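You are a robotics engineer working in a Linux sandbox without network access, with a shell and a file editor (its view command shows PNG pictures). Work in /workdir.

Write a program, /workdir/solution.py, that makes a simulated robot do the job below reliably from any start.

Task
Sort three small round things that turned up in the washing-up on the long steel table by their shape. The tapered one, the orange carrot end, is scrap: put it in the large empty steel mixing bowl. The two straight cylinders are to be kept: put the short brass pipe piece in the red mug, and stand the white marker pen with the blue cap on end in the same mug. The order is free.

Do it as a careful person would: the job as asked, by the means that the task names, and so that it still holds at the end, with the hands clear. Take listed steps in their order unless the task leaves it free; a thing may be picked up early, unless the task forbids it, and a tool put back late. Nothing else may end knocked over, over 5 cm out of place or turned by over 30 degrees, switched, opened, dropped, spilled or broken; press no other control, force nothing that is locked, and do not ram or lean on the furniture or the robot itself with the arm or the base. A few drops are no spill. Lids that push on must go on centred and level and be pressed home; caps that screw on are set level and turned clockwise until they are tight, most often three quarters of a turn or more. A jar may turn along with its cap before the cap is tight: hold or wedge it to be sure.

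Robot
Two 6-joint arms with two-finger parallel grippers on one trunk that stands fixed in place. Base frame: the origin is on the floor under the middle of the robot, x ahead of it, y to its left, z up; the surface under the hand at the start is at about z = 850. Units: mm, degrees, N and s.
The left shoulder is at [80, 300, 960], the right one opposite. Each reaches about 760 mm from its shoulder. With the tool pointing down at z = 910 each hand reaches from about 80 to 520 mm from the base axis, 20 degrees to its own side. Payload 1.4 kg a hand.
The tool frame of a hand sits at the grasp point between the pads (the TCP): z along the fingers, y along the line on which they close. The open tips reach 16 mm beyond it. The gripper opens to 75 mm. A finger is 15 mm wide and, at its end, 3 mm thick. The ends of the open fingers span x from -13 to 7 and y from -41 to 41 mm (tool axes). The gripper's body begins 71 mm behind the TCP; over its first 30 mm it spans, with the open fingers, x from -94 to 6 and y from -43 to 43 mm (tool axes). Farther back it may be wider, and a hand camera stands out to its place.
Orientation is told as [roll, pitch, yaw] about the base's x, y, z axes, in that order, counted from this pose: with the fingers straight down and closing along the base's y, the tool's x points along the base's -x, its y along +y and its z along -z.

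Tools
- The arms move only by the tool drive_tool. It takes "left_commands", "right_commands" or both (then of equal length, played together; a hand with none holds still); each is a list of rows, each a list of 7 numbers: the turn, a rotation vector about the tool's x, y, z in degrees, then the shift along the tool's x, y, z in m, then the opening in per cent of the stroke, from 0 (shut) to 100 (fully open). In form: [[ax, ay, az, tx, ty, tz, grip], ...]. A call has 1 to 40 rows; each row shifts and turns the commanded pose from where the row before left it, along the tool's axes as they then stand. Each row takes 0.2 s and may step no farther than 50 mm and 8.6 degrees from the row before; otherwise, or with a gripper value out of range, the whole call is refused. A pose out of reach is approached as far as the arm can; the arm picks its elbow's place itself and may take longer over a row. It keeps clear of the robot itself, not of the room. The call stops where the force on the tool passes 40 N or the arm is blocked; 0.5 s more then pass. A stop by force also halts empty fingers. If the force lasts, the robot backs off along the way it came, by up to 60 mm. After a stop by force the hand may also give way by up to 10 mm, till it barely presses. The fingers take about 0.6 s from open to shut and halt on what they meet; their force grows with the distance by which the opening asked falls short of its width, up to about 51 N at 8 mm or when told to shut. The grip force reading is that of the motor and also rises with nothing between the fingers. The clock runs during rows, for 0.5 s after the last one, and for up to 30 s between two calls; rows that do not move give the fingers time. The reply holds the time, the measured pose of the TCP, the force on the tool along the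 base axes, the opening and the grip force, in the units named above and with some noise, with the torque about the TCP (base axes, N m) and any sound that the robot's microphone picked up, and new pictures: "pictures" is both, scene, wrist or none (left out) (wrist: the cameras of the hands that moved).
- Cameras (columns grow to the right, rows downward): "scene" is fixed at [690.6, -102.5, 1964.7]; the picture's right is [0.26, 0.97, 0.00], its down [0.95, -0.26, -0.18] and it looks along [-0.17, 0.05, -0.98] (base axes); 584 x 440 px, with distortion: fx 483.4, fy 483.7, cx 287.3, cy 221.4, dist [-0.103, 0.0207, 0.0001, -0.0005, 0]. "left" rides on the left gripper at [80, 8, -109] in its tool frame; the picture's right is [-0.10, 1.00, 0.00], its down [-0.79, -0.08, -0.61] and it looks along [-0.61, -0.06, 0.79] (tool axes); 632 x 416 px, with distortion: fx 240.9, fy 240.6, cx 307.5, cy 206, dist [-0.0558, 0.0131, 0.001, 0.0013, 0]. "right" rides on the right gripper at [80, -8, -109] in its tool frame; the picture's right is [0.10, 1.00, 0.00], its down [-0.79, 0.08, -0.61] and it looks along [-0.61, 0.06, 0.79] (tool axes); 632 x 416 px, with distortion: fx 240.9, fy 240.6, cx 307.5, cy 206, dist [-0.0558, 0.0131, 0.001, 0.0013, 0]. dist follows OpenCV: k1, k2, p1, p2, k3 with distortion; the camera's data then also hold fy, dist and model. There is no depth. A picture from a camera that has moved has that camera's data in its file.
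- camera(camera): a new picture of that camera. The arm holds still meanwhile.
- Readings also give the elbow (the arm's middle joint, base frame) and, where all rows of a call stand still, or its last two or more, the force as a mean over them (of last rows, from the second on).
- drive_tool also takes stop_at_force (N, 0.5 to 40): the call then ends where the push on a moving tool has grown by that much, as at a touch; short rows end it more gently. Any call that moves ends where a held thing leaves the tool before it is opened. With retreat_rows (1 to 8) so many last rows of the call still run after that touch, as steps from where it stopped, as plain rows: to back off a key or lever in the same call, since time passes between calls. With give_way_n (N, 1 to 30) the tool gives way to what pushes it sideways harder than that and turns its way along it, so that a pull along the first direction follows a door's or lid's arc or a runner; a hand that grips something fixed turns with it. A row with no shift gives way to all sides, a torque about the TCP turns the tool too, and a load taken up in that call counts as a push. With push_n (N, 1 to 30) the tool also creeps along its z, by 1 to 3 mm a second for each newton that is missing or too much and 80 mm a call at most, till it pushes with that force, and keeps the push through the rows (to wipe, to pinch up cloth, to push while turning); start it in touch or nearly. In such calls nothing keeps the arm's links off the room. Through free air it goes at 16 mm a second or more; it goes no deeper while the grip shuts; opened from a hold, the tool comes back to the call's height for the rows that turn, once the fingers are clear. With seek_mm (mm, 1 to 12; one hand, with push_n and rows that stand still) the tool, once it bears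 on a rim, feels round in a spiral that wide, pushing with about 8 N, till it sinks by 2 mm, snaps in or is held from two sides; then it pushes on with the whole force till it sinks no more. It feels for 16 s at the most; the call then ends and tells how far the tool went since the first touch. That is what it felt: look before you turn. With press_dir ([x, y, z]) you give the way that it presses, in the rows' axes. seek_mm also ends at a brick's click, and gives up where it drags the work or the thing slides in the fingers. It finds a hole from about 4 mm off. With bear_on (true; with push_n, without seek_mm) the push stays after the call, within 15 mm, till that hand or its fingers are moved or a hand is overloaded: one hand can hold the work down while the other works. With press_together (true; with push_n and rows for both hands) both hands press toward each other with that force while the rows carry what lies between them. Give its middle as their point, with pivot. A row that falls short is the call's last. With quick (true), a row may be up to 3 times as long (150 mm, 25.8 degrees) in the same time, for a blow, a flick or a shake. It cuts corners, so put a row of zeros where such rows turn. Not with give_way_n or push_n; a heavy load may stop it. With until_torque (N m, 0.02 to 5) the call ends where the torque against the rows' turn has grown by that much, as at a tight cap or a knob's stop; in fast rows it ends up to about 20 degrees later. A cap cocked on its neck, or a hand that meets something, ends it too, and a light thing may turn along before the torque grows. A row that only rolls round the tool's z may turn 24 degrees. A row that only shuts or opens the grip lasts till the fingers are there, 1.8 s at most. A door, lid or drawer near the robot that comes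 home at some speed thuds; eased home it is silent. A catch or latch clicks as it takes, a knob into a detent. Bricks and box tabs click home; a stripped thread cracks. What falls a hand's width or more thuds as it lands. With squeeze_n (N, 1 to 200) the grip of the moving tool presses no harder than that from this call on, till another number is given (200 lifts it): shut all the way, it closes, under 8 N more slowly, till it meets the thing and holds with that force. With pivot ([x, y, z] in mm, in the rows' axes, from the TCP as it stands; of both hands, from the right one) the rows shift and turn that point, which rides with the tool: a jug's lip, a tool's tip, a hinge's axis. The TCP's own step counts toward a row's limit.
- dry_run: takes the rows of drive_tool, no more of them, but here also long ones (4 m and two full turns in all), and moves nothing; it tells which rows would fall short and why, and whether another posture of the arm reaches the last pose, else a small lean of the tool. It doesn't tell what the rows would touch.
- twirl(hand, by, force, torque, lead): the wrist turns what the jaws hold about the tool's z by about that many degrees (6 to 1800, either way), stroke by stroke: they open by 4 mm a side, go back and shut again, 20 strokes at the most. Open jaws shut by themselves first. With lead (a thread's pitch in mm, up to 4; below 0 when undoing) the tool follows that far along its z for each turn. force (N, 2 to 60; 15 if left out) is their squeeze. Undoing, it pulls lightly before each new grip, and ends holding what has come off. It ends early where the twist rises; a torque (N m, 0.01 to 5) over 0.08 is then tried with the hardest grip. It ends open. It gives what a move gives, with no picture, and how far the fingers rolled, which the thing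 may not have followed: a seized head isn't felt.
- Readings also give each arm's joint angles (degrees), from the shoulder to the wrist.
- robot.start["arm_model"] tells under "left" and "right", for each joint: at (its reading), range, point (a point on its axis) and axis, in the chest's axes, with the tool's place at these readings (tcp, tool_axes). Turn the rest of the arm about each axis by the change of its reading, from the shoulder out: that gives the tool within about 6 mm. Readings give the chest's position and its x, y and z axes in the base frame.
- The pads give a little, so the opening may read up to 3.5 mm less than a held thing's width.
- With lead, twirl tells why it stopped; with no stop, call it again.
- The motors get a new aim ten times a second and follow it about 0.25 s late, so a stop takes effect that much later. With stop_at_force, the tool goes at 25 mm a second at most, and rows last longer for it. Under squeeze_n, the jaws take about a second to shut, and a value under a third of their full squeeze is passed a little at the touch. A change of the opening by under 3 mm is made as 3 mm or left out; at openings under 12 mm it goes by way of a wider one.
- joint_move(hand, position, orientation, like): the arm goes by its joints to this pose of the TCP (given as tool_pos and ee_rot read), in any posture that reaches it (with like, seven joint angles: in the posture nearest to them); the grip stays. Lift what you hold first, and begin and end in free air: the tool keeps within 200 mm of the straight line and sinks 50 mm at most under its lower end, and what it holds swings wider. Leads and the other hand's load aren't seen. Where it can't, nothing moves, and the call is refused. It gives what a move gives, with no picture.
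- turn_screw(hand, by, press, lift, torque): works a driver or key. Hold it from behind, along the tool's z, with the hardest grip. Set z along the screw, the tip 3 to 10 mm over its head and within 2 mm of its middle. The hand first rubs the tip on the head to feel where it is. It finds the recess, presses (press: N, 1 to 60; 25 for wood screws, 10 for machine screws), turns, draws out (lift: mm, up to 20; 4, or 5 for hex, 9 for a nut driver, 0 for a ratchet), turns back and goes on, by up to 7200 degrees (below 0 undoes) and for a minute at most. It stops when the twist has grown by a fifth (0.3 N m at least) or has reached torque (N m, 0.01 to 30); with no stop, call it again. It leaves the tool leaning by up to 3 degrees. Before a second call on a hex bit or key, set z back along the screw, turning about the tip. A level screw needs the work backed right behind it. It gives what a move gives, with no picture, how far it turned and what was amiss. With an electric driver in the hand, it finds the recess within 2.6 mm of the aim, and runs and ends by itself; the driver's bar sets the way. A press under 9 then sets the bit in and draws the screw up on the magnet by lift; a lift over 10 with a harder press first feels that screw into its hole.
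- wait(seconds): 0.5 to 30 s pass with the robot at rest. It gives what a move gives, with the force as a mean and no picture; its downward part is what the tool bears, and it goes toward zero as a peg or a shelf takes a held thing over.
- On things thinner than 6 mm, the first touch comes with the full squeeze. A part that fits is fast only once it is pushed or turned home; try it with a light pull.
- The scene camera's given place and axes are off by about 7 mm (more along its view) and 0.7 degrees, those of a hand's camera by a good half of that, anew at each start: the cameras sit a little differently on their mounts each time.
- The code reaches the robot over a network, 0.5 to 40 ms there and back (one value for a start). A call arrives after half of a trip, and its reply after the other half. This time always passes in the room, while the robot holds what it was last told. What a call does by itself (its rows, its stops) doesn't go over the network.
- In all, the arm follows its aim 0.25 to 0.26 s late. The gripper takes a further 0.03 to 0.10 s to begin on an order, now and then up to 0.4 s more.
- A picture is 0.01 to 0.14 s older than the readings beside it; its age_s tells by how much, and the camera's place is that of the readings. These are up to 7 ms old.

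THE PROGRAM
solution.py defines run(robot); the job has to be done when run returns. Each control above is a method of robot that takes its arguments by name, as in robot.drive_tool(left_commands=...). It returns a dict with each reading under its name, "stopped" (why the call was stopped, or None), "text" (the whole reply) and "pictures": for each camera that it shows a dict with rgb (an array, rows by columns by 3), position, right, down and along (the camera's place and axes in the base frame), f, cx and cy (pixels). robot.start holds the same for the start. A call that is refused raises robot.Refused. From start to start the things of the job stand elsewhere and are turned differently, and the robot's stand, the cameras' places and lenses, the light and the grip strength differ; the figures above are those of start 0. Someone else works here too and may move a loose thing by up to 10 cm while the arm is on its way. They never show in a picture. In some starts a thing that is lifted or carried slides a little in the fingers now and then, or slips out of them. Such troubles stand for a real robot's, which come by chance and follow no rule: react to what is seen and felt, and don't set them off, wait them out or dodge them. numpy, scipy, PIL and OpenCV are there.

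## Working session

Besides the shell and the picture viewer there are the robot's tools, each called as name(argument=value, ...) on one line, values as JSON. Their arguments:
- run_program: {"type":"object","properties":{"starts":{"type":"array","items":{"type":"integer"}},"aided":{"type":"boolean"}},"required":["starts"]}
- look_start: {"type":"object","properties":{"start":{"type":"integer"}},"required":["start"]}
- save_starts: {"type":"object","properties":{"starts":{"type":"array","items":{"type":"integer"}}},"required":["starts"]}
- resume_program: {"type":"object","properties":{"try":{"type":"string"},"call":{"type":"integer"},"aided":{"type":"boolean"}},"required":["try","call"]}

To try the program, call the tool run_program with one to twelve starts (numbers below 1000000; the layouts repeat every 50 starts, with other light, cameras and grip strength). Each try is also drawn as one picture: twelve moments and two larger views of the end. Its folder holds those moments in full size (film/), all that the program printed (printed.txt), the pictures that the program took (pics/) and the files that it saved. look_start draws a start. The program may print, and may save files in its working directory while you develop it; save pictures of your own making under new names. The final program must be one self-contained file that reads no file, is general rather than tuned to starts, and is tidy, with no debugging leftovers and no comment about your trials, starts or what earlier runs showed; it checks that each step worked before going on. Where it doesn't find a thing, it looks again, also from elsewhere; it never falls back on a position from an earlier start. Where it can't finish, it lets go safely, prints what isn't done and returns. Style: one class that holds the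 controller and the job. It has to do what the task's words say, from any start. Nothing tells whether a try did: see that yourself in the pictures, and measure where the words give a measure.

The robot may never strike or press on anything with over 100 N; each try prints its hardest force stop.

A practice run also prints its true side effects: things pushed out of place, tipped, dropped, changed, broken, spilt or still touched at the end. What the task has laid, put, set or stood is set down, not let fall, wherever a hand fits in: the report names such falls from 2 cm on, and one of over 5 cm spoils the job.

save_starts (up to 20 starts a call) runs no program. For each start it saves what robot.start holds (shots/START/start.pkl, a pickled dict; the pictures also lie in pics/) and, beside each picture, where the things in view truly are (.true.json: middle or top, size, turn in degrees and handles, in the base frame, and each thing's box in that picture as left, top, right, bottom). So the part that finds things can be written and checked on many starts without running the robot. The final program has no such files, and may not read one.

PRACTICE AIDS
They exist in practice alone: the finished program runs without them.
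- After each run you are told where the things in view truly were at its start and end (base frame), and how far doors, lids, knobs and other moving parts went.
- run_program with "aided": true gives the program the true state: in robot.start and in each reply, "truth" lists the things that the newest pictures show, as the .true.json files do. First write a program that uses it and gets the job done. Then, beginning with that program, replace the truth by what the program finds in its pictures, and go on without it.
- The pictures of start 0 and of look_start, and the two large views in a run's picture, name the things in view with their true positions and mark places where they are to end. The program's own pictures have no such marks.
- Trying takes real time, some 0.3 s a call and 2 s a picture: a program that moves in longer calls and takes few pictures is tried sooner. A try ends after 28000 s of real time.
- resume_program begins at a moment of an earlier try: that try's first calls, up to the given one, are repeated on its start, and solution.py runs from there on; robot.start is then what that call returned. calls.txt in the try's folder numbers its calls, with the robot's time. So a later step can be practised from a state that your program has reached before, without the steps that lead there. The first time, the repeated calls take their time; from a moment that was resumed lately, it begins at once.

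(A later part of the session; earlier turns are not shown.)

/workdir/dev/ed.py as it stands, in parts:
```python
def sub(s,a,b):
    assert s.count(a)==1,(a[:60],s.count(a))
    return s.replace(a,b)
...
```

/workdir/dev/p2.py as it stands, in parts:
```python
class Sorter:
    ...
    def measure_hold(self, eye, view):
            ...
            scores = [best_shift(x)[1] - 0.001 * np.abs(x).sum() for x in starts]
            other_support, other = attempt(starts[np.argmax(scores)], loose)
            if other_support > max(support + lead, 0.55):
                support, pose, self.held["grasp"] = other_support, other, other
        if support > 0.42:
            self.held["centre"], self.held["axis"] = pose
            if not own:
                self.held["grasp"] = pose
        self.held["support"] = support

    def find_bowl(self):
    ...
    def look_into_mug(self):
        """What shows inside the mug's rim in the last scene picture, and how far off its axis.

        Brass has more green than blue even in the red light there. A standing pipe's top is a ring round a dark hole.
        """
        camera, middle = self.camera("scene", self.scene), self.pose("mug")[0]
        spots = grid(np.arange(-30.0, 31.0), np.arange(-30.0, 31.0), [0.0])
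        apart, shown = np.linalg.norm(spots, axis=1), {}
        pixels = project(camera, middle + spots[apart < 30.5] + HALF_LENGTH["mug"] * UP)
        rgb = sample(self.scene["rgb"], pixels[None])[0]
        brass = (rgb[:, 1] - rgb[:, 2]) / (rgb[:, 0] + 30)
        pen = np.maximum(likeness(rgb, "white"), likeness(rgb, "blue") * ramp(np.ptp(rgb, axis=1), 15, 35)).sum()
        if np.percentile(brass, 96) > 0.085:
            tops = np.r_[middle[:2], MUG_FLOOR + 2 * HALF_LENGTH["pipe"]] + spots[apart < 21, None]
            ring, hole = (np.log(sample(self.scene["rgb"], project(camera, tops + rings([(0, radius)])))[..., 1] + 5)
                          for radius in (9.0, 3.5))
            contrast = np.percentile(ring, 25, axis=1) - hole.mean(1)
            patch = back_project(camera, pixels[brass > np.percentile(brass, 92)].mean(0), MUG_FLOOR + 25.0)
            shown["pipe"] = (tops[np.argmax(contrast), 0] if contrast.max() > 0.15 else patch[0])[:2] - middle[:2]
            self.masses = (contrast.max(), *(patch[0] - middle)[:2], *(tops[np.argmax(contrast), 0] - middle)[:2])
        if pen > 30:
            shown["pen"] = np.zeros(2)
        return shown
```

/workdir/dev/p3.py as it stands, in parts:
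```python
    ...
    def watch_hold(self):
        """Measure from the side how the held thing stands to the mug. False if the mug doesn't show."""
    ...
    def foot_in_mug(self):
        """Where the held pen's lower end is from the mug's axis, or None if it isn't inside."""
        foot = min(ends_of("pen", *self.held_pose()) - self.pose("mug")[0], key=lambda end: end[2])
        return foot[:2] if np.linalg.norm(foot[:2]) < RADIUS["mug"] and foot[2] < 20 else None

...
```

```bash
cd /workdir/dev; sed -n 1,345p p3.py
```

```text
    # ------------------------------------------------------------ planning

    def obstacles(self):
        """Distance functions of the room and of what stands in it."""
        def surroundings(points):
            x, y = points[..., 0] - self.front, points[..., 1]
            return np.minimum(FREE_DEPTH - 8.0 - x, np.maximum(20.0 - x, np.minimum(550.0 - y, y - self.bowl[1] + 160)))

        def cylinder(centre, axis, half_length, radius):
            return lambda points: cylinder_gap(points, centre, axis, half_length, radius)

        gaps = {"table": lambda points: points[..., 2] - TABLE, "surroundings": surroundings,
                "bowl": partial(wall_gap, middle=self.bowl, profile=BOWL_WALL)}
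        gaps.update({name: cylinder(*self.pose(name), HALF_LENGTH[name], RADIUS[name]) for name in self.pitch})
        if "mug" in self.pitch:
            middle = self.pose("mug")[0]
            gaps["mug"] = partial(wall_gap, middle=middle, profile=MUG_WALL)
            gaps["handle"] = cylinder(middle + 57.0 * heading(self.handle) + 3.0 * UP, UP, 33.0, 17.0)
            if "pen" in self.in_mug:
                gaps["pen"] = cylinder(middle + 72.0 * UP, UP, 24.0, 58.0)
        return gaps

    def clearance(self, hand, joints, model, load, skip=(), close=()):
        """The least gap round a hand and its load at each row of joint readings.

        Gaps to obstacles that the fingers have to come close to count threefold. The load may then all but touch.
        """
        points, radii = self.body(hand, joints, np.vstack([load, model]))
        position, axes = self.true_pose(OTHER[hand])
        least = (np.linalg.norm(points - position - axes @ HAND_MIDDLE, axis=-1) - radii).min(-1) - HAND_RADIUS
        for key, distance in self.obstacles().items():
            if key not in skip:
                gaps = distance(points) - radii
                own, loaded = gaps[..., len(load):], gaps[..., :len(load)].min(-1, initial=np.inf)
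                if key in close:
                    own = own * np.where(radii[len(load):] > 0, 1.0, 3.0)
                    loaded = np.inf if key == "table" else SAFE + 10 * (loaded + 1)
                elif close:
                    loaded = SAFE + 2 * loaded
                least = np.minimum(least, np.minimum(own.min(-1), loaded))
        return least

    def rate(self, joints, clearance):
        """How good poses are, from their clearance and from how near the joints come to their limits."""
        margins = joint_margins(joints)
        score = np.minimum(clearance, ROOMY) - 0.4 * np.maximum(14.0 - margins, 0.0).sum(-1)
        return np.where((margins.min(-1) > 0) & (clearance >= SAFE - min(self.setbacks, 4)), score, -np.inf)

    def noise(self, count):
        """Random costs that grow with the setbacks, so that a plan that failed isn't simply made again."""
        return min(self.setbacks, 4) * self.random.normal(size=count)

    def choose(self, hand, positions, axes, costs, approaches, **shapes):
        """The best of these tool poses together with its straight way in, or None if none will do."""
        joints = self.joints_for(hand, positions, axes)
        costs = costs + self.noise(len(positions))
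        bounds, scores = self.rate(joints, ROOMY) - costs, np.full(len(joints), -np.inf)
        queue = np.argsort(-bounds)[:np.isfinite(bounds).sum()]
        for count in (8, 24, 72):
            while len(queue) and bounds[queue[0]] > scores.max():
                batch, queue = queue[:100], queue[100:]
                scores[batch] = self.rate(joints[batch], self.clearance(hand, joints[batch], **shapes)) - costs[batch]
            best = np.argsort(-scores)[:min(np.isfinite(scores).sum(), count)]
            if not len(best):
                break
            ways, at_end = approaches(positions[best], axes[best]), scores[best, None]
            line = positions[best, None, None] + ways[:, :, None] * np.linspace(0.2, 1.0, 5)[:, None]
            path = self.joints_for(hand, line, np.broadcast_to(axes[best, None, None], line.shape + (3,)))
            along = self.rate(path, self.clearance(hand, path, **shapes)) - costs[best, None, None]
            total = (np.minimum(along.min(-1), at_end) + at_end) / 2 - 0.3 * np.arange(len(ways[0]))
            first, second = np.unravel_index(np.argmax(total), total.shape)
            if np.isfinite(total[first, second]):
                return {"score": total[first, second], "hand": hand, "position": positions[best[first]],
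                        "axes": axes[best[first]], "way": ways[first, second], "via": 0.4 * ways[first, second]}
            scores[best] = -np.inf
        return None

    def plan_set_down(self, hand, name, centre, axis, goal):
        """Where to let go of a thing held like this: in the mug, in the bowl, or at a place on the table."""
        spot = goal if isinstance(goal, tuple) else None
        axis = axis * np.sign(axis @ centre + 1e-9)
        load = load_model(name, centre, axis)
        model = hand_model(2 * LYING_HEIGHT[name] + (0.0 if name == "pipe" else 10.0))
        if spot:
            middle, floor, tilts = np.array(spot[:2]), TABLE, np.arange(-36.0, 71.0, 2.0)
        elif goal == "bowl":
            middle, floor, tilts = self.bowl, BOWL_FLOOR, np.arange(-36.0, 71.0, 6.0)
        else:
            middle, floor, tilts = self.pose("mug")[0][:2], MUG_FLOOR, np.arange(-24.0, 91.0, 4.0)
        options = []
        for tilt in tilts:
            axes = tool_axes(0.0, tilt)
            lean = np.degrees(np.arccos(min(abs(axes[2] @ axis), 1.0)))
            lift = (floor - (load[:, :3] @ axes[2]).min()) * UP - axes @ centre * [1, 1, 0]
            if spot and abs(lean - (0.0 if spot[3] else 90.0)) < (4.0 if spot[3] else 6.0):
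                options.append((tilt, lift, abs(lean - (0.0 if spot[3] else 90.0))))
            elif goal == "bowl":
                options += [(tilt, lift + offset, 0.15 * min(lean, 90 - lean) + 0.05 * np.linalg.norm(offset))
                            for offset in grid([-50, 0, 50], [0], [0])]
            elif goal == "mug" and name == "pen" and lean <= 21 and axes[2] @ centre < -25:
                options += [(tilt, lift + (offset - HALF_LENGTH[name] * axes @ axis) * [1, 1, 0], 0.15 * lean)
                            for offset in 22.0 * heading(np.arange(0.0, 360.0, 30.0))]
            elif goal == "mug" and name == "pipe" and tilt % 8 == 0:
                shape = np.vstack([load, model])
                ahead, _, fall = deepest_in_mug(np.column_stack([shape[:, :3] @ axes.T, shape[:, 3]]), axes @ centre)
                lift[2] = MUG_FLOOR - (shape[:, :3] @ axes[2]).min()
                fall += lift[2] + (load[:, :3] @ axes[2]).min() - MUG_FLOOR
                if fall < 46:
                    options.append((tilt, lift + [ahead, 0.0, fall], 0.6 * fall + 0.3 * min(lean, 30.0)))
        if not options:
            return None
        azimuths = AZIMUTHS if not spot or spot[3] else spot[2] + grid([0, 180], [-8, 0, 8]).sum(1)
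        index, azimuths = grid(np.arange(len(options)), azimuths).T
        tilts, offsets, costs = (np.array(column)[index.astype(int)] for column in zip(*options))
        positions = np.r_[middle, 0.0] + (turn(azimuths[:, None] * UP) @ offsets[..., None])[..., 0]
        axes = tool_axes(azimuths, tilts)
        foot = centre + HALF_LENGTH[name] * axis
        if goal == "mug" and "pipe" in self.in_mug:
            for point, room, weight in ((foot, 36.0, 1.0), (foot - 40.0 * axis, 24.0, 0.4)):
                apart = np.linalg.norm((positions + axes @ point)[:, :2] - middle - self.in_mug["pipe"], axis=1)
                costs = costs + weight * np.maximum(room - apart, 0.0)

        def approaches(positions, axes):
            if name == "pen" and goal == "mug":
                return (105.0 * UP + (np.r_[middle, 0.0] - positions - axes @ foot) * [1, 1, 0])[:, None]
            slants = np.array([0.4, 1.0, 0.0] if goal == "mug" else [0.0, 0.4, 1.0])
            return (125.0 if goal == "bowl" else 70.0) * unit(UP - slants[:, None] * axes[:, None, :, 2])

        plan = self.choose(hand, positions, axes, costs, approaches, model=model, load=load, skip=(name,),
                           close=("table", "mug") if goal == "mug" else ("table",))
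        if plan and name == "pen" and goal == "mug":
            plan["via"] = 52.0 * UP
        return plan and dict(plan, anchor=None if spot else goal)

    def plan_grasp(self, hand, name, goal, pose=None, worth=None):
        """The best grasp of a thing with which it can also be set down at the goal."""
        middle, axis = pose or self.pose(name)
        upright = abs(axis[2]) > 0.5
        worth = worth or self.worth(hand, name, goal)
        if upright:
            shifts = [HALF_LENGTH[name] - 4.5] if name == "pipe" else [3.0, 9.0]
            styles = [(grid(AZIMUTHS, [0], [0]), 22.0, 0.0, False),
                      (grid(AZIMUTHS, [0], np.arange(-24, 25, 8)), 13.0, 5.0, False)]
        else:
            shifts = {"pen": [44.0, -44.0] if goal == "mug" else [0.0, -25.0, -50.0], "pipe": [0.0, 13.0, -13.0],
                      "carrot": [0.0]}[name]
            styles = [(grid(bearing(axis) + np.array([0, 180]) + 90 * crosswise, skews, [0]), room, 4.0 * crosswise,
                       crosswise)
                      for skews, room in (([-10, 0, 10], 20.0), ([-40, -30, -20, 20, 30, 40], 44.0))
                      for crosswise in {False, name == "carrot"}]

        def approaches(_, axes):
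            return 65.0 * unit(np.array([0.5, 1.0, 0.0, 9.0])[:, None] * UP - axes[:, None, :, 2])

        plans = []
        for tilt, shift in grid(np.arange(-36.0, 67.0, 6.0), shifts):
            centre, held_axis = make_hold(name, upright, tilt, shift)
            for angles, room, cost, crosswise in styles:
                azimuth, skew, roll = angles.T
                ahead, opening = heading(azimuth + skew), min(2 * RADIUS[name] + room, STROKE)
                axes = turn(roll[:, None] * ahead) @ tool_axes(azimuth + skew, np.full(len(angles), tilt))
                along = UP if upright else np.sign(ahead @ axis)[:, None] * axis
                positions = middle + shift * along - axes @ (centre + shift * held_axis)
                costs = (cost + 0.2 * abs(skew) + 0.25 * abs(roll) + 0.08 * abs(tilt - 20)
                         + 0.3 * shift * (name == "carrot"))
                hold = centre, ACROSS if crosswise else held_axis
                swing_room = [0.0, 0.0, 0.0, 0.3 * abs(skew).max() * (name == "pen")]
                plan = self.choose(hand, positions, axes, costs, approaches, model=hand_model(opening),
                                   load=load_model(name, *hold) + swing_room, skip=(name,), close=("table",))
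                if plan:
                    plans.append(dict(plan, anchor=name, goal=goal, opening=opening, hold=hold,
                                      score=plan["score"] + worth(upright, tilt, shift)))
        return max((plan for plan in plans if np.isfinite(plan["score"])), key=lambda plan: plan["score"], default=None)

    def plan_lift(self, hand, way_in):
        """The way up for a thing just gripped: away from the table's edge where there is room for that."""
        position, axes = self.true_pose(hand)
        ways = np.vstack([way_in, 55.0 * unit(grid([0.0, 0.4, 0.8], [-0.6, 0.0, 0.6], [1.0]))])
        line = position + ways[:, None] * np.linspace(0.2, 1.0, 5)[:, None]
        joints = self.joints_for(hand, line, np.broadcast_to(axes, line.shape + (3,)))
        along = self.rate(joints, self.clearance(hand, joints, hand_model(self.opening(hand)), self.load(hand),
                                                 close=("table",)))
        inland = np.minimum(self.held_pose()[0][0] + ways[:, 0] - self.front, LANE[0])
        return position + ways[np.argmax(along.mean(1) + 0.3 * inland + 0.1 * ways[:, 2])], axes

    def worth(self, hand, name, goal):
        """A function that tells how well the thing can be set down at the goal from a given kind of hold."""
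        @cache
        def score(upright, tilt, shift):
            plan = self.plan_set_down(hand, name, *make_hold(name, upright, tilt, shift), goal)
            return plan["score"] if plan else -np.inf
        return score

    def free_spots(self, hand, name, upright):
        """Places (x, y, yaw, pitch) on the table with room for a thing, the handiest for this hand first."""
        spots = grid(self.front + np.array([40.0, 60.0, 85.0, 110.0]), np.arange(-150.0, 451.0, 25.0),
                     [0.0] if upright else np.arange(-90.0, 90.0, 22.5), [90.0 if upright else 0.0])
        shape = load_model(name, np.zeros(3), UP if upright else heading(0.0))[:, :3]
        centres = np.column_stack([spots[:, :2], np.full(len(spots), TABLE - shape[:, 2].min())])
        points = centres[:, None] + shape @ np.swapaxes(turn(spots[:, 2:3] * UP), 1, 2)
        room = np.min([gap(points).min(1) for key, gap in self.obstacles().items() if key not in (name, "table")], 0)
        inland = points[..., 0].min(1) - self.front
        costs = (np.linalg.norm(centres - arm_base(hand), axis=1) - 2.0 * np.minimum(room, 70.0)
                 - 2.0 * np.minimum(inland, 45.0) + 10 * self.noise(len(spots)))
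        outside = np.linalg.norm(spots[:, :2] - self.bowl, axis=1) > BOWL_WALL[-1, 0]
        return [tuple(spots[i]) for i in np.argsort(costs) if room[i] > 15 and inland[i] > 5 and outside[i]]

    def plan_direct(self, name):
        plans = [self.plan_grasp(hand, name, GOALS[name]) for hand in HANDS]
        return max(filter(None, plans), key=lambda plan: plan["score"], default=None)

    def plan_relay(self, name):
        """A grasp for moving a thing to a place on the table from where it can be taken to its goal."""
        goal, upright = GOALS[name], bool(self.pitch[name])
        target = np.r_[self.bowl, TABLE] if goal == "bowl" else self.pose("mug")[0]
        plans = []
        for last in sorted(HANDS, key=lambda hand: np.linalg.norm(target - arm_base(hand))):
            worth = self.worth(last, name, goal)
            for spot in self.free_spots(last, name, upright)[:40]:
                if np.linalg.norm(spot[:2] - self.pose(name)[0][:2]) < 25:
                    continue
                onward = self.plan_grasp(last, name, goal, self.pose(name, spot[:3]), worth)
                for hand in HANDS if onward else ():
                    plan = self.plan_grasp(hand, name, spot)
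                    if plan:
                        plans.append(dict(plan, score=plan["score"] + onward["score"]))
                if len(plans) >= 4:
                    break
            if plans:
                break
        return max(plans, key=lambda plan: plan["score"], default=None)

    def rate_routes(self, hand, routes):
        """The cost of each route, given by its corners' joint readings, and whether it keeps clear."""
        model, load = hand_model(self.opening(hand)), self.load(hand)
        lines = [resample(route, 0.5) for route in routes]
        lengths = np.array([len(line) for line in lines]) / 2
        steps = int(np.clip(np.median(lengths) / 2.5, 10, 60))
        samples = np.array([line[np.linspace(0, len(line) - 1, steps).astype(int)] for line in lines])
        (places, axes), ends = self.true_pose(hand, samples), routes[0, [0, -1]]
        from_ends = np.linalg.norm(places[:, :, None] - self.true_pose(hand, ends)[0], axis=-1)
        wanted = np.minimum((self.clearance(hand, ends, model, load) - 2 + 0.3 * from_ends).min(-1), TRAVEL_CLEARANCE)
        clearance = self.clearance(hand, samples, model, load)
        lack = np.maximum(wanted - clearance, 0.0)
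        costs = (12 * lack.max(1) + 30 * lack.mean(1) + lengths
                 + 0.2 * np.linalg.norm(np.diff(places, axis=1), axis=-1).sum(1))
        if len(load):
            centres = places + axes @ self.held["centre"]
            depth = centres[..., 0] - self.front
            astray = np.abs(depth - np.clip(depth, *LANE))
            costs += 2.0 * astray.mean(1) + astray.max(1) + 0.3 * centres[..., 2].max(1)
        return costs, (clearance >= np.minimum(wanted, SAFE)).all(1)

    def plan_route(self, hand, goal):
        """Joint readings along a way to the goal's that keeps clear and carries a load low over the table."""
        start, count = self.joints(hand), 70
        shares = self.random.uniform([0.0, 0.55], [0.45, 1.0], (count, 2))
        places, axes = self.true_pose(hand, start + shares[..., None] * (goal - start))
        size = np.linspace(0.0, 1.0, count)[:, None, None]
        places = places + size * self.random.uniform([-130, -60, -10], [70, 60, 200], (count, 2, 3))
        tilts = size * self.random.uniform(-10, 50, (count, 2, 1)) * [0, -1, 0]
        vias = self.joints_for(hand, places, axes @ turn(tilts.reshape(-1, 3)).reshape(count, 2, 3, 3))
        for spread in (12.0, 8.0, 5.0, 0.0):
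            routes = np.array([[start, *pair, goal] for pair in np.clip(vias, JOINT_LOW, JOINT_HIGH)])
            costs, clear = self.rate_routes(hand, routes)
            best = np.argmin(costs)
            vias = routes[best, 1:3] + spread * size[::2] * self.random.normal(size=(count // 2, 2, 6))
        if not clear[best]:
            raise RuntimeError(f"no clear way for the {hand} arm")
        return np.vstack([resample(routes[best, i:i + 2], 2.5)[1:] for i in range(3)])

    def load(self, hand):
        if self.held and self.held["hand"] == hand:
            return load_model(self.held["name"], self.held["centre"], self.held["axis"])
        return np.zeros((0, 4))

    # ------------------------------------------------------------ moving

    def call(self, hand, control, /, **arguments):
        """Use one of the robot's controls. After a stop or a refusal, go on from where the hand is."""
        try:
            self.reading = control(**arguments)
            trouble = self.reading["stopped"]
        except self.robot.Refused as refusal:
            trouble = f"refused: {refusal}"
        if trouble:
            self.command[hand], self.bias[hand] = self.read_pose(hand), np.zeros(6)
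            raise RuntimeError(f"a move of the {hand} arm ended early ({trouble})")

    def drive(self, hand, rows, **options):
        for first in range(0, len(rows), 40):
            self.call(hand, self.robot.drive_tool, **{hand + "_commands": rows[first:first + 40]}, **options)

    def set_opening(self, hand, opening, **options):
        self.grip[hand] = float(np.clip(100 * opening / STROKE, 0, 100))
        self.drive(hand, [[0.0] * 6 + [self.grip[hand]]] * 3, **options)

    def follow(self, hand, path):
        """Drive through these joint readings.

        Each joint is led by what its friction holds it back, and the command is offset by the bias:
        a shift and a turn, learnt from where the arm comes to rest.
        """
        start = here = self.joints(hand)
        (position, axes), bias, lead, rows = self.command[hand], self.bias[hand], np.zeros(6), []
        for joints in path:
            moving = np.abs(joints - here) > 0.08
            lead, here = np.where(moving, np.sign(joints - here) * FRICTION_LAG, lead), np.where(moving, joints, here)
            aim, aim_axes = forward(hand, joints + lead)
            step, rotation = aim + bias[:3] - position, axes.T @ turn_between(axes, turn(bias[3:]) @ aim_axes)
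            parts = int(max(np.linalg.norm(step) / 35, np.linalg.norm(rotation) / 6)) + 1
            for _ in range(parts):
                rows.append([*(rotation / parts).tolist(), *(axes.T @ step / parts / 1000).tolist(), self.grip[hand]])
                position, axes = position + step / parts, axes @ turn(rotation / parts)
        self.command[hand] = position, axes
        self.drive(hand, rows + [[0.0] * 6 + [self.grip[hand]]])
        reached = self.joints(hand)
        trail = np.clip(path[-1] + lead - reached, -FRICTION_LAG, FRICTION_LAG)
        felt, felt_axes = forward(hand, reached + np.where((reached - start) * np.sign(lead) > 0.3, lead, trail))
        bias = bias + 0.6 * np.r_[aim - felt, turn_between(felt_axes, aim_axes)]
        self.bias[hand] = np.clip(bias, -MOST_BIAS, MOST_BIAS)

    def settle(self, hand, position, axes, tolerance):
        """Correct the tool's place by the least joint motion. The tolerance widens with each try."""
        def error(joints):
            place, turned = self.true_pose(hand, joints)
            return np.r_[place - position, 2.0 * turn_between(axes, turned)]

        for tries in range(7):
            miss, slope = jacobian(error, self.joints(hand))
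            if np.linalg.norm(miss[:3]) < tolerance + 0.6 * tries:
                return
            if tries == 6 or (tries >= 2 and np.linalg.norm(miss[:3]) > 11):
                raise RuntimeError(f"the {hand} hand is held up")
            self.follow(hand, [self.joints(hand) - np.linalg.solve(slope.T @ slope + np.eye(6), slope.T @ miss)])

    def glide(self, hand, position, axes, tolerance=None):
        """Move the tool straight to a pose in short stages; with a tolerance, check that it gets there."""
        start, start_axes = self.true_pose(hand)
        rotation = turn_between(start_axes, axes)
        stages = int(max(np.linalg.norm(position - start) / 20, np.linalg.norm(rotation) / 10)) + 1
        for share in np.arange(1, stages + 1) / stages:
            aim = start + share * (position - start), turn(share * rotation) @ start_axes
            joints = np.clip(self.joints_for(hand, *aim), JOINT_LOW - [3, 3, 8, 3, 3, 3], JOINT_HIGH + 3)
```

```bash
cd /workdir/dev; sed -n 346,700p p3.py; cat debug.py
```

```text
            self.follow(hand, np.linspace(self.joints(hand), joints, 4)[1:])
            if tolerance:
                self.settle(hand, *aim, tolerance if share == 1 else max(tolerance, 6.5))

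    def travel(self, hand, joints):
        self.withdraw(hand)
        if np.abs(joints - self.joints(hand)).max() > 2:
            self.follow(hand, self.plan_route(hand, np.clip(joints, JOINT_LOW - 3, JOINT_HIGH + 3)))

    def withdraw(self, hand):
        """Back out along the way that the hand came in."""
        if hand in self.way_out:
            self.glide(hand, *self.way_out[hand])
            del self.way_out[hand]

    def park(self, hand):
        """Take the arm aside. A joint move there also sets the commanded pose to a known one."""
        joints = PARKED * [SIDE[hand], 1, 1, 1, 1, 1]
        if np.abs(joints - self.joints(hand)).max() > 3:
            self.travel(hand, joints)
            position, axes = forward(hand, joints)
            angles = Rotation.from_matrix(axes @ TOOL_DOWN).as_euler("xyz", degrees=True)
            self.call(hand, self.robot.joint_move, hand=hand, position=position.tolist(), orientation=angles.tolist())
            self.command[hand], self.bias[hand] = (position, axes), np.zeros(6)

    # ------------------------------------------------------------ the job

    def read_scene(self, view):
        """Find everything in a scene picture.

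        A pipe piece that was let go inside the mug may be hidden there; it counts as in it unless it shows elsewhere.
        """
        self.scene, shown = view, {}
        self.find_bowl()
        if self.front_pixel is None:
            self.front_pixel = self.find_front()
        self.front = back_project(self.camera("scene", view), self.front_pixel, TABLE)[0, 0]
        self.forget(self.look("scene", ["mug"], view)[1])
        if "mug" in self.pitch:
            self.find_handle()
            shown = self.look_into_mug()
        if "pen" in shown and "pipe" in self.in_mug:
            shown.setdefault("pipe", self.in_mug["pipe"])
        self.forget(shown)
        seen, gone = self.look("scene", [name for name in GOALS if name not in shown], view)
        self.forget(gone)
        if "pipe" in self.in_mug and "pipe" not in seen:
            shown.setdefault("pipe", self.in_mug["pipe"])
        self.in_mug = shown

    def survey(self):
        """Park the arms and look over the table."""
        for hand in HANDS:
            self.park(hand)
        self.read_scene(self.picture("scene"))

    def forget(self, names):
        for name in names:
            self.pitch.pop(name, None)

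    def look_from(self, hand, target, names, direction, distances, heights, tilts):
        """Look for things around a place with a hand's camera, from the handiest of these poses."""
        back, height, tilt, aside = grid(distances, heights, tilts, [-20, -10, 0, 10, 20]).T
        positions = target * [1, 1, 0] - back[:, None] * heading(direction + aside) + height[:, None] * UP
        joints = self.joints_for(hand, positions, tool_axes(direction + aside, tilt))
        clearance = self.clearance(hand, joints, hand_model(STROKE), self.load(hand)) - TRAVEL_CLEARANCE
        costs = 0.03 * (back + height) + 0.1 * (tilt + abs(aside)) + self.noise(len(joints))
        scores = self.rate(joints, clearance) - costs
        if np.isfinite(scores.max()):
            self.travel(hand, joints[np.argmax(scores)])
            self.look(hand, names)

    def look_closer(self, hand, target, names):
        direction = bearing(target - arm_base(hand))
        self.look_from(hand, target, names, direction, np.arange(110, 271, 40), [1030, 1060], [15, 25, 35])

    def watch_mug(self, hand):
        """Have an idle hand look at the mug from the side."""
        self.set_opening(hand, STROKE)
        self.look_from(hand, self.pose("mug")[0], ["mug"], -60.0 * SIDE[hand], [270, 310, 350], [1110], [50, 56])

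    def watch_hold(self):
        """Measure from the side how the held thing stands to the mug. False if the mug doesn't show."""
        eye = OTHER[self.held["hand"]]
        view = self.picture(eye)
        if "mug" not in self.look(eye, ["mug"], view)[0]:
            return False
        self.measure_hold(eye, view)
        return True

    def missing(self):
        return [name for name in SHAPES if name not in self.pitch and name not in self.in_mug]

    def look_around(self):
        """Look along the table with the hands' cameras for what the scene camera doesn't show."""
        for hand, y in (("left", 120.0), ("right", -30.0), ("left", 340.0), ("right", self.bowl[1])):
            if self.missing():
                self.set_opening(hand, STROKE)
                self.look_closer(hand, np.array([self.front + 110, y, TABLE]), self.missing())
                self.park(hand)

    def is_done(self, name):
        if GOALS[name] == "mug":
            return name in self.in_mug
        return name in self.pitch and np.linalg.norm(self.pose(name)[0][:2] - self.bowl) < BOWL_WALL[3, 0]

    def snapshot(self):
        """The two ends of each thing. Those of a held thing are in the tool frame."""
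        poses = {name: self.pose(name) for name in self.pitch}
        if self.held:
            poses[self.held["name"]] = self.held["centre"], self.held["axis"]
        return dict({name: ends_of(name, *pose) for name, pose in poses.items()}, bowl=np.array([[*self.bowl, TABLE]]))

    def check_anchor(self, hand, anchor):
        """Look again at the thing that the hand is going for, with the scene camera if need be."""
        seen, gone = self.look(hand, [anchor] if anchor in SHAPES else [])
        self.check_hold()
        if self.held and (self.held["name"], anchor) == ("pen", "mug") and self.watch_hold():
            return
        if anchor == "bowl":
            self.scene = self.picture("scene")
            self.find_bowl()
        elif anchor and anchor not in seen:
            seen, lost = self.look("scene", [anchor])
            if anchor not in seen and (anchor in gone | lost or not self.held):
                raise RuntimeError(f"the {anchor} is not where it was")

    def approach(self, plan):
        """Go in to a planned pose in stages, looking on the way. False if the plan has to be made anew."""
        hand, anchor, axes, before = plan["hand"], plan["anchor"], plan["axes"], self.snapshot()
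        self.travel(hand, self.joints_for(hand, plan["position"] + plan["way"], axes))
        position = plan["position"]
        stages = [(plan["way"], 8.0), (plan["via"], 2.5)] + ([] if self.held else [(np.zeros(3), 2.5)])
        for offset, tolerance in stages:
            self.way_out[hand] = (position + plan["way"], axes)
            self.glide(hand, position + offset, axes, tolerance)
            self.check_anchor(hand, anchor)
            moved = {name: ends - before.get(name, np.inf) for name, ends in self.snapshot().items()}
            changed = [name for name, shift in moved.items() if np.abs(shift).max() > (16 if name == "bowl" else 7)]
            if changed:
                far = [name for name in changed if np.abs(moved[name]).max() > 20]
                if far and not self.held:
                    raise RuntimeError(f"the {far[0]} has moved")
                if "mug" in far:
                    self.scene = self.picture("scene")
                    self.find_handle()
                return False
            position = plan["position"] + (moved[anchor].mean(0) if anchor else 0.0)
            if self.held:
                lower = np.argmin(before[self.held["name"]] @ axes[2])
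                position = position - axes @ moved[self.held["name"]][lower]
        if self.held:
            self.lower(hand, position, axes, 2.0 if (self.held["name"], anchor) == ("pipe", "mug") else 6.0)
        else:
            self.settle(hand, position, axes, 1.5)
        return True

    def lower(self, hand, position, axes, tolerance):
        """Bring a held thing down to its place, then stop pressing, so that the hand stays put when it opens."""
        free_bias = self.bias[hand]
        self.glide(hand, position, axes, tolerance)
        self.bias[hand] = free_bias
        self.follow(hand, [self.joints(hand)])

    def check_hold(self):
        if self.held and self.opening(self.held["hand"]) < GRIP_WIDTH[self.held["name"]][0]:
            name, self.held = self.held["name"], None
            raise RuntimeError(f"the {name} is not in the fingers")

    def pick(self, plan):
        hand, name, goal = plan["hand"], plan["anchor"], plan["goal"]
        for _ in range(5):
            self.withdraw(hand)
            self.set_opening(hand, plan["opening"])
            if self.approach(plan):
                break
            plan = self.plan_grasp(hand, name, goal)
            if not plan:
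                raise RuntimeError(f"the {name} can't be taken where it is now")
        else:
            raise RuntimeError(f"the {name} doesn't stay in one place")
        self.set_opening(hand, 0.0, squeeze_n=SQUEEZE[name])
        if not GRIP_WIDTH[name][0] < self.opening(hand) < GRIP_WIDTH[name][1]:
            self.set_opening(hand, plan["opening"])
            raise RuntimeError(f"the fingers did not close on the {name}")
        centre, axis = plan["hold"]
        axis = axis * np.sign(self.pose(name)[1] @ plan["axes"] @ axis)
        self.held = {"hand": hand, "name": name, "goal": goal, "grasp": (centre, axis), "centre": centre, "axis": axis}
        self.forget([name])
        self.way_out[hand] = self.plan_lift(hand, plan["way"])
        self.withdraw(hand)
        self.look(hand)
        self.check_hold()

    def foot_in_mug(self):
        """Where the held pen's lower end is from the mug's axis, or None if it isn't inside."""
        foot = min(ends_of("pen", *self.held_pose()) - self.pose("mug")[0], key=lambda end: end[2])
        return foot[:2] if np.linalg.norm(foot[:2]) < RADIUS["mug"] and foot[2] < 20 else None

    def put_down(self):
        """Set the held thing down at its goal or, failing that, on the table."""
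        hand, name = self.held["hand"], self.held["name"]
        if (name, self.held["goal"]) == ("pen", "mug"):
            self.watch_mug(OTHER[hand])
        for _ in range(5):
            goals = [self.held["goal"]] if self.held["goal"] else []
            for upright in [False] if name == "pen" else [True, False]:
                goals += self.free_spots(hand, name, upright)[:20]
            for goal in goals:
                plan = self.plan_set_down(hand, name, self.held["centre"], self.held["axis"], goal)
                if plan:
                    break
            else:
                raise RuntimeError(f"no place for the {name}")
            if self.approach(plan):
                if (name, goal) == ("pen", "mug") and self.watch_hold():
                    if self.foot_in_mug() is None:
                        raise RuntimeError("the pen is beside the mug")
                self.release(goal == "mug")
                if goal == GOALS[name]:
                    self.setbacks = 0
                return
        raise RuntimeError(f"the {name} doesn't get to its place")

    def release(self, in_mug):
        hand, name = self.held["hand"], self.held["name"]
        (centre, axis), (position, axes) = self.held_pose(), self.true_pose(hand)
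        self.held = None
        self.set_opening(hand, self.opening(hand) + (7.0 if name == "pipe" and in_mug else 16.0))
        if in_mug:
            self.in_mug[name] = (centre - self.pose("mug")[0])[:2]
            if name == "pen":
                self.way_out[hand] = (position - 80.0 * axes[:, 2] + 15.0 * UP, axes)
        else:
            self.place_anew(name, np.r_[centre[:2], bearing(axis)], 90 * np.round(axis[2]))
        self.withdraw(hand)

    def next_plan(self):
        """A grasp for one of the things that are left. The pen waits for the pipe piece, which needs the room."""
        names = [name for name in GOALS if name in self.pitch and not self.is_done(name)
                 and (GOALS[name] == "bowl" or "mug" in self.pitch)]
        if "pen" in names and not self.is_done("pipe") and self.setbacks < MOST_SETBACKS - 3:
            names.remove("pen")
        for planner in (self.plan_direct, self.plan_relay):
            for name in names:
                plan = planner(name)
                if plan:
                    return plan
        raise RuntimeError("no way found to take what is left")

    def recover(self):
        """After a setback: back out, and look again at a held thing and at the mug that it is meant for.

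        A pen that got stuck inside the mug has met the pipe piece there.
        """
        with suppress(RuntimeError):
            self.check_hold()
        if self.held and self.held["name"] == "pen" and "pipe" in self.in_mug and "mug" in self.pitch:
            foot = self.foot_in_mug()
            self.in_mug["pipe"] = self.in_mug["pipe"] if foot is None else foot
        for hand in HANDS:
            if not self.grip[hand] and not (self.held and self.held["hand"] == hand):
                self.set_opening(hand, 28.0)
            self.withdraw(hand)
        if self.held and self.held["goal"] == "mug":
            self.watch_mug(OTHER[self.held["hand"]])
            self.look("scene", ["mug"])
        self.check_hold()

    def get_ready(self):
        """Raise the hands, and tie each hand's camera to its fingers and to the things on the table.

        A hand beside the bowl first backs out from under the rim.
        """
        for hand in HANDS:
            position, axes = self.true_pose(hand)
            if position[2] < TABLE + 100:
                outward = np.r_[position[:2] - self.bowl, 0.0]
                if 0 < np.linalg.norm(outward) - BOWL_WALL[-1, 0] < 160:
                    position = position + 35.0 * unit(outward)
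                    self.glide(hand, position, axes)
                self.glide(hand, position + [-20.0, 0.0, 130.0], turn([0.0, -25.0, 0.0]) @ axes)
        self.survey()
        for hand, names in (("right", ["carrot", "mug"]), ("left", ["pipe", "mug"])):
            if hand not in self.mount:
                self.calibrate_mount(hand)
                known = [self.pose(name)[0] for name in names if name in self.pitch]
                self.look_closer(hand, np.mean(known or [[self.front + 110, 50.0, TABLE]], axis=0), names)
                self.park(hand)

    def give_up(self):
        """Set a held thing down, take the arms aside and tell what is left."""
        with suppress(RuntimeError):
            self.recover()
            if self.held:
                self.held["goal"] = None
                self.put_down()
        if self.held:
            hand = self.held["hand"]
            position, axes = self.way_out[hand] = self.true_pose(hand)
            height = (position + self.load(hand)[:, :3] @ axes.T)[:, 2].min() - TABLE
            with suppress(RuntimeError):
                self.lower(hand, position - height * UP, axes, 6.0)
            with suppress(RuntimeError):
                self.release(False)
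        with suppress(RuntimeError):
            self.survey()
        for name in GOALS:
            if not self.is_done(name):
                print(f"Not done: the {name} is not in the {GOALS[name]}.")

    def work(self):
        self.read_scene(make_view(self.reading["pictures"]["scene"]))
        for _ in range(MOST_ROUNDS):
            try:
                self.recover()
                if len(self.mount) < len(HANDS):
                    self.get_ready()
                if not self.held:
                    self.survey()
                    self.look_around()
                    if all(self.is_done(name) for name in GOALS):
                        return
                    self.pick(self.next_plan())
                self.put_down()
            except RuntimeError as setback:
                print("Setback:", setback)
                self.setbacks += 1
                if self.setbacks == MOST_SETBACKS:
                    break
        self.give_up()


def run(robot):
    Sorter(robot).work()


# ==== debug wrapper
import pickle, time, traceback, builtins
_out = []
def print(*a): _out.append(' '.join(map(str, a)))
np.set_printoptions(precision=1, suppress=True, linewidth=200)
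_T = {}; _log = []
def _truth():
    o = {}
    for n, k in (('carrot end', 'carrot'), ('brass nipple', 'pipe'), ('mug', 'mug'), ('marker pen', 'pen')):
        if n in _T:
            t = _T[n]; c = np.array(t['centre'], float)
            o[k] = c - 17 * heading(float(t['yaw'])) if k == 'mug' else c
    return o
class _Rb:
    def __init__(s, r): s.r = r; s.start = r.start; s.Refused = r.Refused; s.n = 0; s.note('start', {}, r.start)
    def note(s, name, k, r):
        _log.append((name, k, r))
        if r.get('pictures'): _T.clear()
        for t in r.get('truth') or []: _T[t['name']] = t
    def __getattr__(s, name):
        def f(**k):
            r = getattr(s.r, name)(**k); s.n += 1; s.note(name, k, r); return r
        return f
def _wrap(name, after):
    old = getattr(Sorter, name)
    def f(self, *a, **k):
        t = time.process_time(); n0 = self.robot.n
        if name == 'look':
            pre = pickle.dumps({key: v for key, v in self.__dict__.items() if key not in ('robot', 'scene', 'reading')})
        r = old(self, *a, **k)
        if name == 'look': _log.append(('look', dict(pre=pre, eye=a[0], wanted=list(a[1]) if len(a) > 1 else []), {}))
        after(self, r, a, k, time.process_time() - t, self.robot.n - n0); return r
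    setattr(Sorter, name, f)
def _look(S, r, a, k, dt, n):
    T = _truth(); s = f"[{S.robot.n}] t={S.reading['time']:.0f} look {a[0]} gone={sorted(r[1])}"
    for m in sorted(r[0]): s += f" {m}{'' if S.pitch[m] or m=='pen' else '(LYING)'}" + (f"{(S.pose(m)[0]-T[m])[:2]}" if m in T else f"@{S.pose(m)[0][:2]}")
    if S.held:
        m = S.held['name']; s += f" | held c={S.held['centre']} ax={100*S.held['axis']} sup={S.held.get('support',0):.2f} op={S.opening(S.held['hand'])}" + (f" err={S.held_pose()[0]-T[m]} true={T[m]}" if m in T else '')
    print(s + f" ({dt:.1f}s)")
def _desc(S, p):
    if not p: return 'None'
    z = p['axes'][:, 2]; y = p['axes'][:, 1]
    return f"{p['hand']} {p['anchor']}->{np.array(p['goal']) if 'goal' in p else ''} sc={p['score']:.1f} p={p['position']} az={bearing(y)-90:.0f} tilt={np.degrees(np.arctan2(z@heading(bearing(y)-90),-z[2])):.0f} way={p['way']} q={S.joints_for(p['hand'],p['position'],p['axes']).round()} op={p.get('opening')}"
_wrap('look', _look)
def _mh(S, r, a, k, dt, n):
    T = _truth(); m = S.held['name']
    if a[0] == S.held['hand']: return
    c, ax = S.held_pose(); ax = ax * np.sign(ax[2])
    print(f"    SIDE c={S.held['centre']} ax={100*S.held['axis']} sup={S.held['support']:.2f} foot={c-66.5*ax-S.pose('mug')[0]+[0,0,39]}" + (f" relerr={c-S.pose('mug')[0]-T[m]+T['mug']}" if m in T and 'mug' in T else '') + f" ({dt:.1f}s)")
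_wrap('measure_hold', _mh)
_wrap('next_plan', lambda S, r, a, k, dt, n: print(f"[{S.robot.n}] PLAN ({dt:.1f}s)"))
_wrap('look_into_mug', lambda S, r, a, k, dt, n: print('    mug masses', r, 'true', (_truth()['pipe']-_truth()['mug']) if {'pipe','mug'} <= set(_truth()) else ''))
_wrap('settle', lambda S, r, a, k, dt, n: (n>1 or a[3]<2.1) and print(f"    settle tol={a[3]} n={n} bias={S.bias[a[0]][:3]} miss={S.true_pose(a[0])[0]-a[1]} rot={turn_between(a[2],S.true_pose(a[0])[1])}"))
_wrap('plan_route', lambda S, r, a, k, dt, n: print(f"    route {a[0]} n={len(r)} clear={S.clearance(a[0], r, hand_model(S.opening(a[0])), S.load(a[0]))[::max(1,len(r)//10)].round()} ({dt:.1f}s)"))
_wrap('calibrate_mount', lambda S, r, a, k, dt, n: print('mount', a[0], S.mount[a[0]]['position'] - CAMERA_IN_TOOL[a[0]]))
_wrap('set_opening', lambda S, r, a, k, dt, n: print(f"[{S.robot.n}] opening {a[0]} {a[1]:.0f} -> {S.opening(a[0])} f={S.reading[a[0]+'_gripper_force']}"))
_old_approach = Sorter.approach
def _approach(S, plan):
    print(f"[{S.robot.n}] APPROACH", _desc(S, plan)); r = _old_approach(S, plan); print('  ->', r); return r
Sorter.approach = _approach
_run = run
def run(robot):
    try: _run(_Rb(robot))
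    except Exception:
        print(traceback.format_exc()); builtins.print('EXC', traceback.format_exc()[-300:])
    builtins.print([l for l in _out if l.startswith('Setback') or l.startswith('Not')])
    open('out.txt', 'w').write('\n'.join(_out) + '\n'); pickle.dump(_log, open('log.pkl', 'wb'))
```

```bash
cd /workdir/dev; cp p1.py p1.v4; cp p2.py p2.v4; cp p3.py p3.v4; cat > /tmp/e.py <<'E'
from ed import *
s=open('p2.py').read()
s=sub(s,"contrast.max() > 0.15","contrast.max() > 0.95")
s=sub(s,"            self.masses = (contrast.max(), *(patch[0] - middle)[:2], *(tops[np.argmax(contrast), 0] - middle)[:2])\n","")
s=sub(s,'        self.held["support"] = support\n','')
open('p2.py','w').write(s)
s=open('debug.py').read()
s=sub(s," sup={S.held.get('support',0):.2f}","")
s=sub(s," sup={S.held['support']:.2f}","")
open('debug.py','w').write(s)
s=open('p3.py').read()
s=sub(s,'''                if (name, goal) == ("pen", "mug") and self.watch_hold():
                    if self.foot_in_mug() is None:
                        raise RuntimeError("the pen is beside the mug")
''','''                if (name, goal) == ("pen", "mug") and self.watch_hold() and self.foot_in_mug() is None:
                    raise RuntimeError("the pen is beside the mug")
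''')
open('p3.py','w').write(s)
E
PYTHONPATH=.:$PYTHONPATH python3 /tmp/e.py; ./build.sh; cat tplan.py; cat tcase.py; cat tmc.py
```

```text
1595 ../solution.py
import pickle,json,os,time,sys,numpy as np
exec(open('main.py').read())
from data import truthpos
np.set_printoptions(precision=0,suppress=True,linewidth=200)
class Rb: pass
def desc(S,p):
    if not p: return 'None'
    z = p['axes'][:, 2]; y = p['axes'][:, 1]
    return f"{p['hand'][0]} sc={p['score']:.0f} az={bearing(y)-90:.0f} t={np.degrees(np.arctan2(z@heading(bearing(y)-90),-z[2])):.0f}"+(f" R{np.degrees(np.arcsin(y[2])):.0f}" if abs(y[2])>.02 else '')
def setup(s):
    st=pickle.load(open(f'../shots/{s}/start.pkl','rb')); rb=Rb(); rb.start=st; S=Sorter(rb)
    T=truthpos({t['name']:t for c in ('scene','left') for t in json.load(open(f'../shots/{s}/pics/000_{c}.true.json'))['things']})
    S.bowl=T['bowl'][0][:2]; S.front=S.bowl[0]-108; S.handle=T['mug'][2]['yaw']
    for n in SHAPES: S.place_anew(n,np.r_[T[n][0][:2],T[n][2]['yaw']],0 if n=='pen' else 90)
    S.reading=dict(S.reading)
    def go(hand,q):
        p,a=forward(hand,q); S.reading[hand+'_tool_pos']=p; S.reading[hand+'_ee_rot']=Rotation.from_matrix(a@TOOL_DOWN).as_euler('xyz',degrees=True)
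    S.travel=go; S.look=lambda *a:None; S.set_opening=lambda *a:None
    S.parkall=lambda:[go(h,PARKED*[SIDE[h],1,1,1,1,1]) for h in HANDS]; S.parkall()
    return S
def sim(S):
    line=''
    for _ in range(7):
        if all(S.is_done(n) for n in GOALS): break
        t0=time.time()
        try: p=S.next_plan()
        except RuntimeError: line+=' FAIL '+str([n for n in GOALS if not S.is_done(n)]); break
        n=p['anchor']
        if n=='pen' and p['goal']=='mug':
            S.travel(p['hand'],S.joints_for(p['hand'],p['position']+p['way'],p['axes'])); o=OTHER[p['hand']]; S.watch_mug(o); w=S.true_pose(o); line+=f" | W{w[0]} az={bearing(w[1][:,2]):.0f} m={joint_margins(S.joints(o)).min():.0f}"
        d=S.plan_set_down(p['hand'],n,*p['hold'],p['goal']); c=d['position']+d['axes']@p['hold'][0]; ax=d['axes']@p['hold'][1]
        line+=f" | {n}{'' if isinstance(p['goal'],str) else '>'+str(np.array(p['goal'][:3]))} {desc(S,p)} / {desc(S,d)[2:]}"+(f" fall={c[2]-877:.0f}" if n=='pipe' else '')+f" {time.time()-t0:.0f}s"
        S.parkall()
        if p['goal']=='mug': S.in_mug[n]=(c-S.pose('mug')[0])[:2]; S.forget([n])
        else: S.place_anew(n,np.r_[c[:2],bearing(ax)],90*np.round(ax[2]))
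    return line
if __name__=='__main__':
  for s in (list(map(int,sys.argv[1:])) or sorted(map(int,os.listdir('../shots')))):
    print(s,sim(setup(s)),flush=True)
exec(open('tplan.py').read().split("if __name__")[0])
for s,name,pl in [(6,'carrot',[483,-142,37]),(23,'carrot',[540,-93,243]),(2,'carrot',[593,-47,191]),(3,'carrot',[612,-108,248]),(11,'carrot',[502,-125,440]),(22,'pipe',[621,116,238]),(15,'pen',[672,235,-88])]:
    S=setup(s); S.place_anew(name,np.array(pl,float),0); print(s,name,pl,'bowl',S.bowl,'mug',S.pose('mug')[0],S.handle,sim(S),flush=True)
exec(open('tplan.py').read().split("if __name__")[0])
mode,seed,N=sys.argv[1],int(sys.argv[2]),int(sys.argv[3])
rg=np.random.default_rng(seed); shots=sorted(map(int,os.listdir('../shots')))
for i in range(N):
    s=shots[rg.integers(len(shots))]; S=setup(s)
    name=['pipe','carrot','pen','mug'][rg.integers(4)] if mode=='move' else ['pipe','pipe','carrot','pen'][rg.integers(4)]
    old=S.state[SLOTS[name]].copy(); pitch=S.pitch[name]
    for _ in range(300):
        d=rg.uniform(25,100) if mode=='move' else rg.uniform(0,90)
        pl=old+np.r_[d*heading(rg.uniform(0,360))[:2],0 if mode=='move' else rg.uniform(0,360)]
        if mode!='move': pitch=0
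        c,a=S.pose(name,pl,pitch); pts=load_model(name,c,a)[:,:3]
        room=min(g(pts).min() for k,g in S.obstacles().items() if k not in (name,'table') and not (name=='mug' and k=='handle'))
        if room>(15 if mode=='move' else 0) and c[0]-S.front>(40 if name=='mug' else 12) and np.linalg.norm(c[:2]-S.bowl)>150: break
    else: continue
    S.place_anew(name,pl,pitch); t0=time.time(); 
    for sb in (0,2,4):
        S.setbacks=sb
        try: line=sim(S)
        except TypeError: line=' FAIL setdown'
        if 'FAIL' not in line: break
    print(i,s,name,pl,f"front={S.front:.0f} room={room:.0f} mug={S.pose('mug')[0][:2]} sb={sb} relays={line.count('>')} {time.time()-t0:.0f}s",line[line.find('FAIL'):] if 'FAIL' in line else '',flush=True)
```

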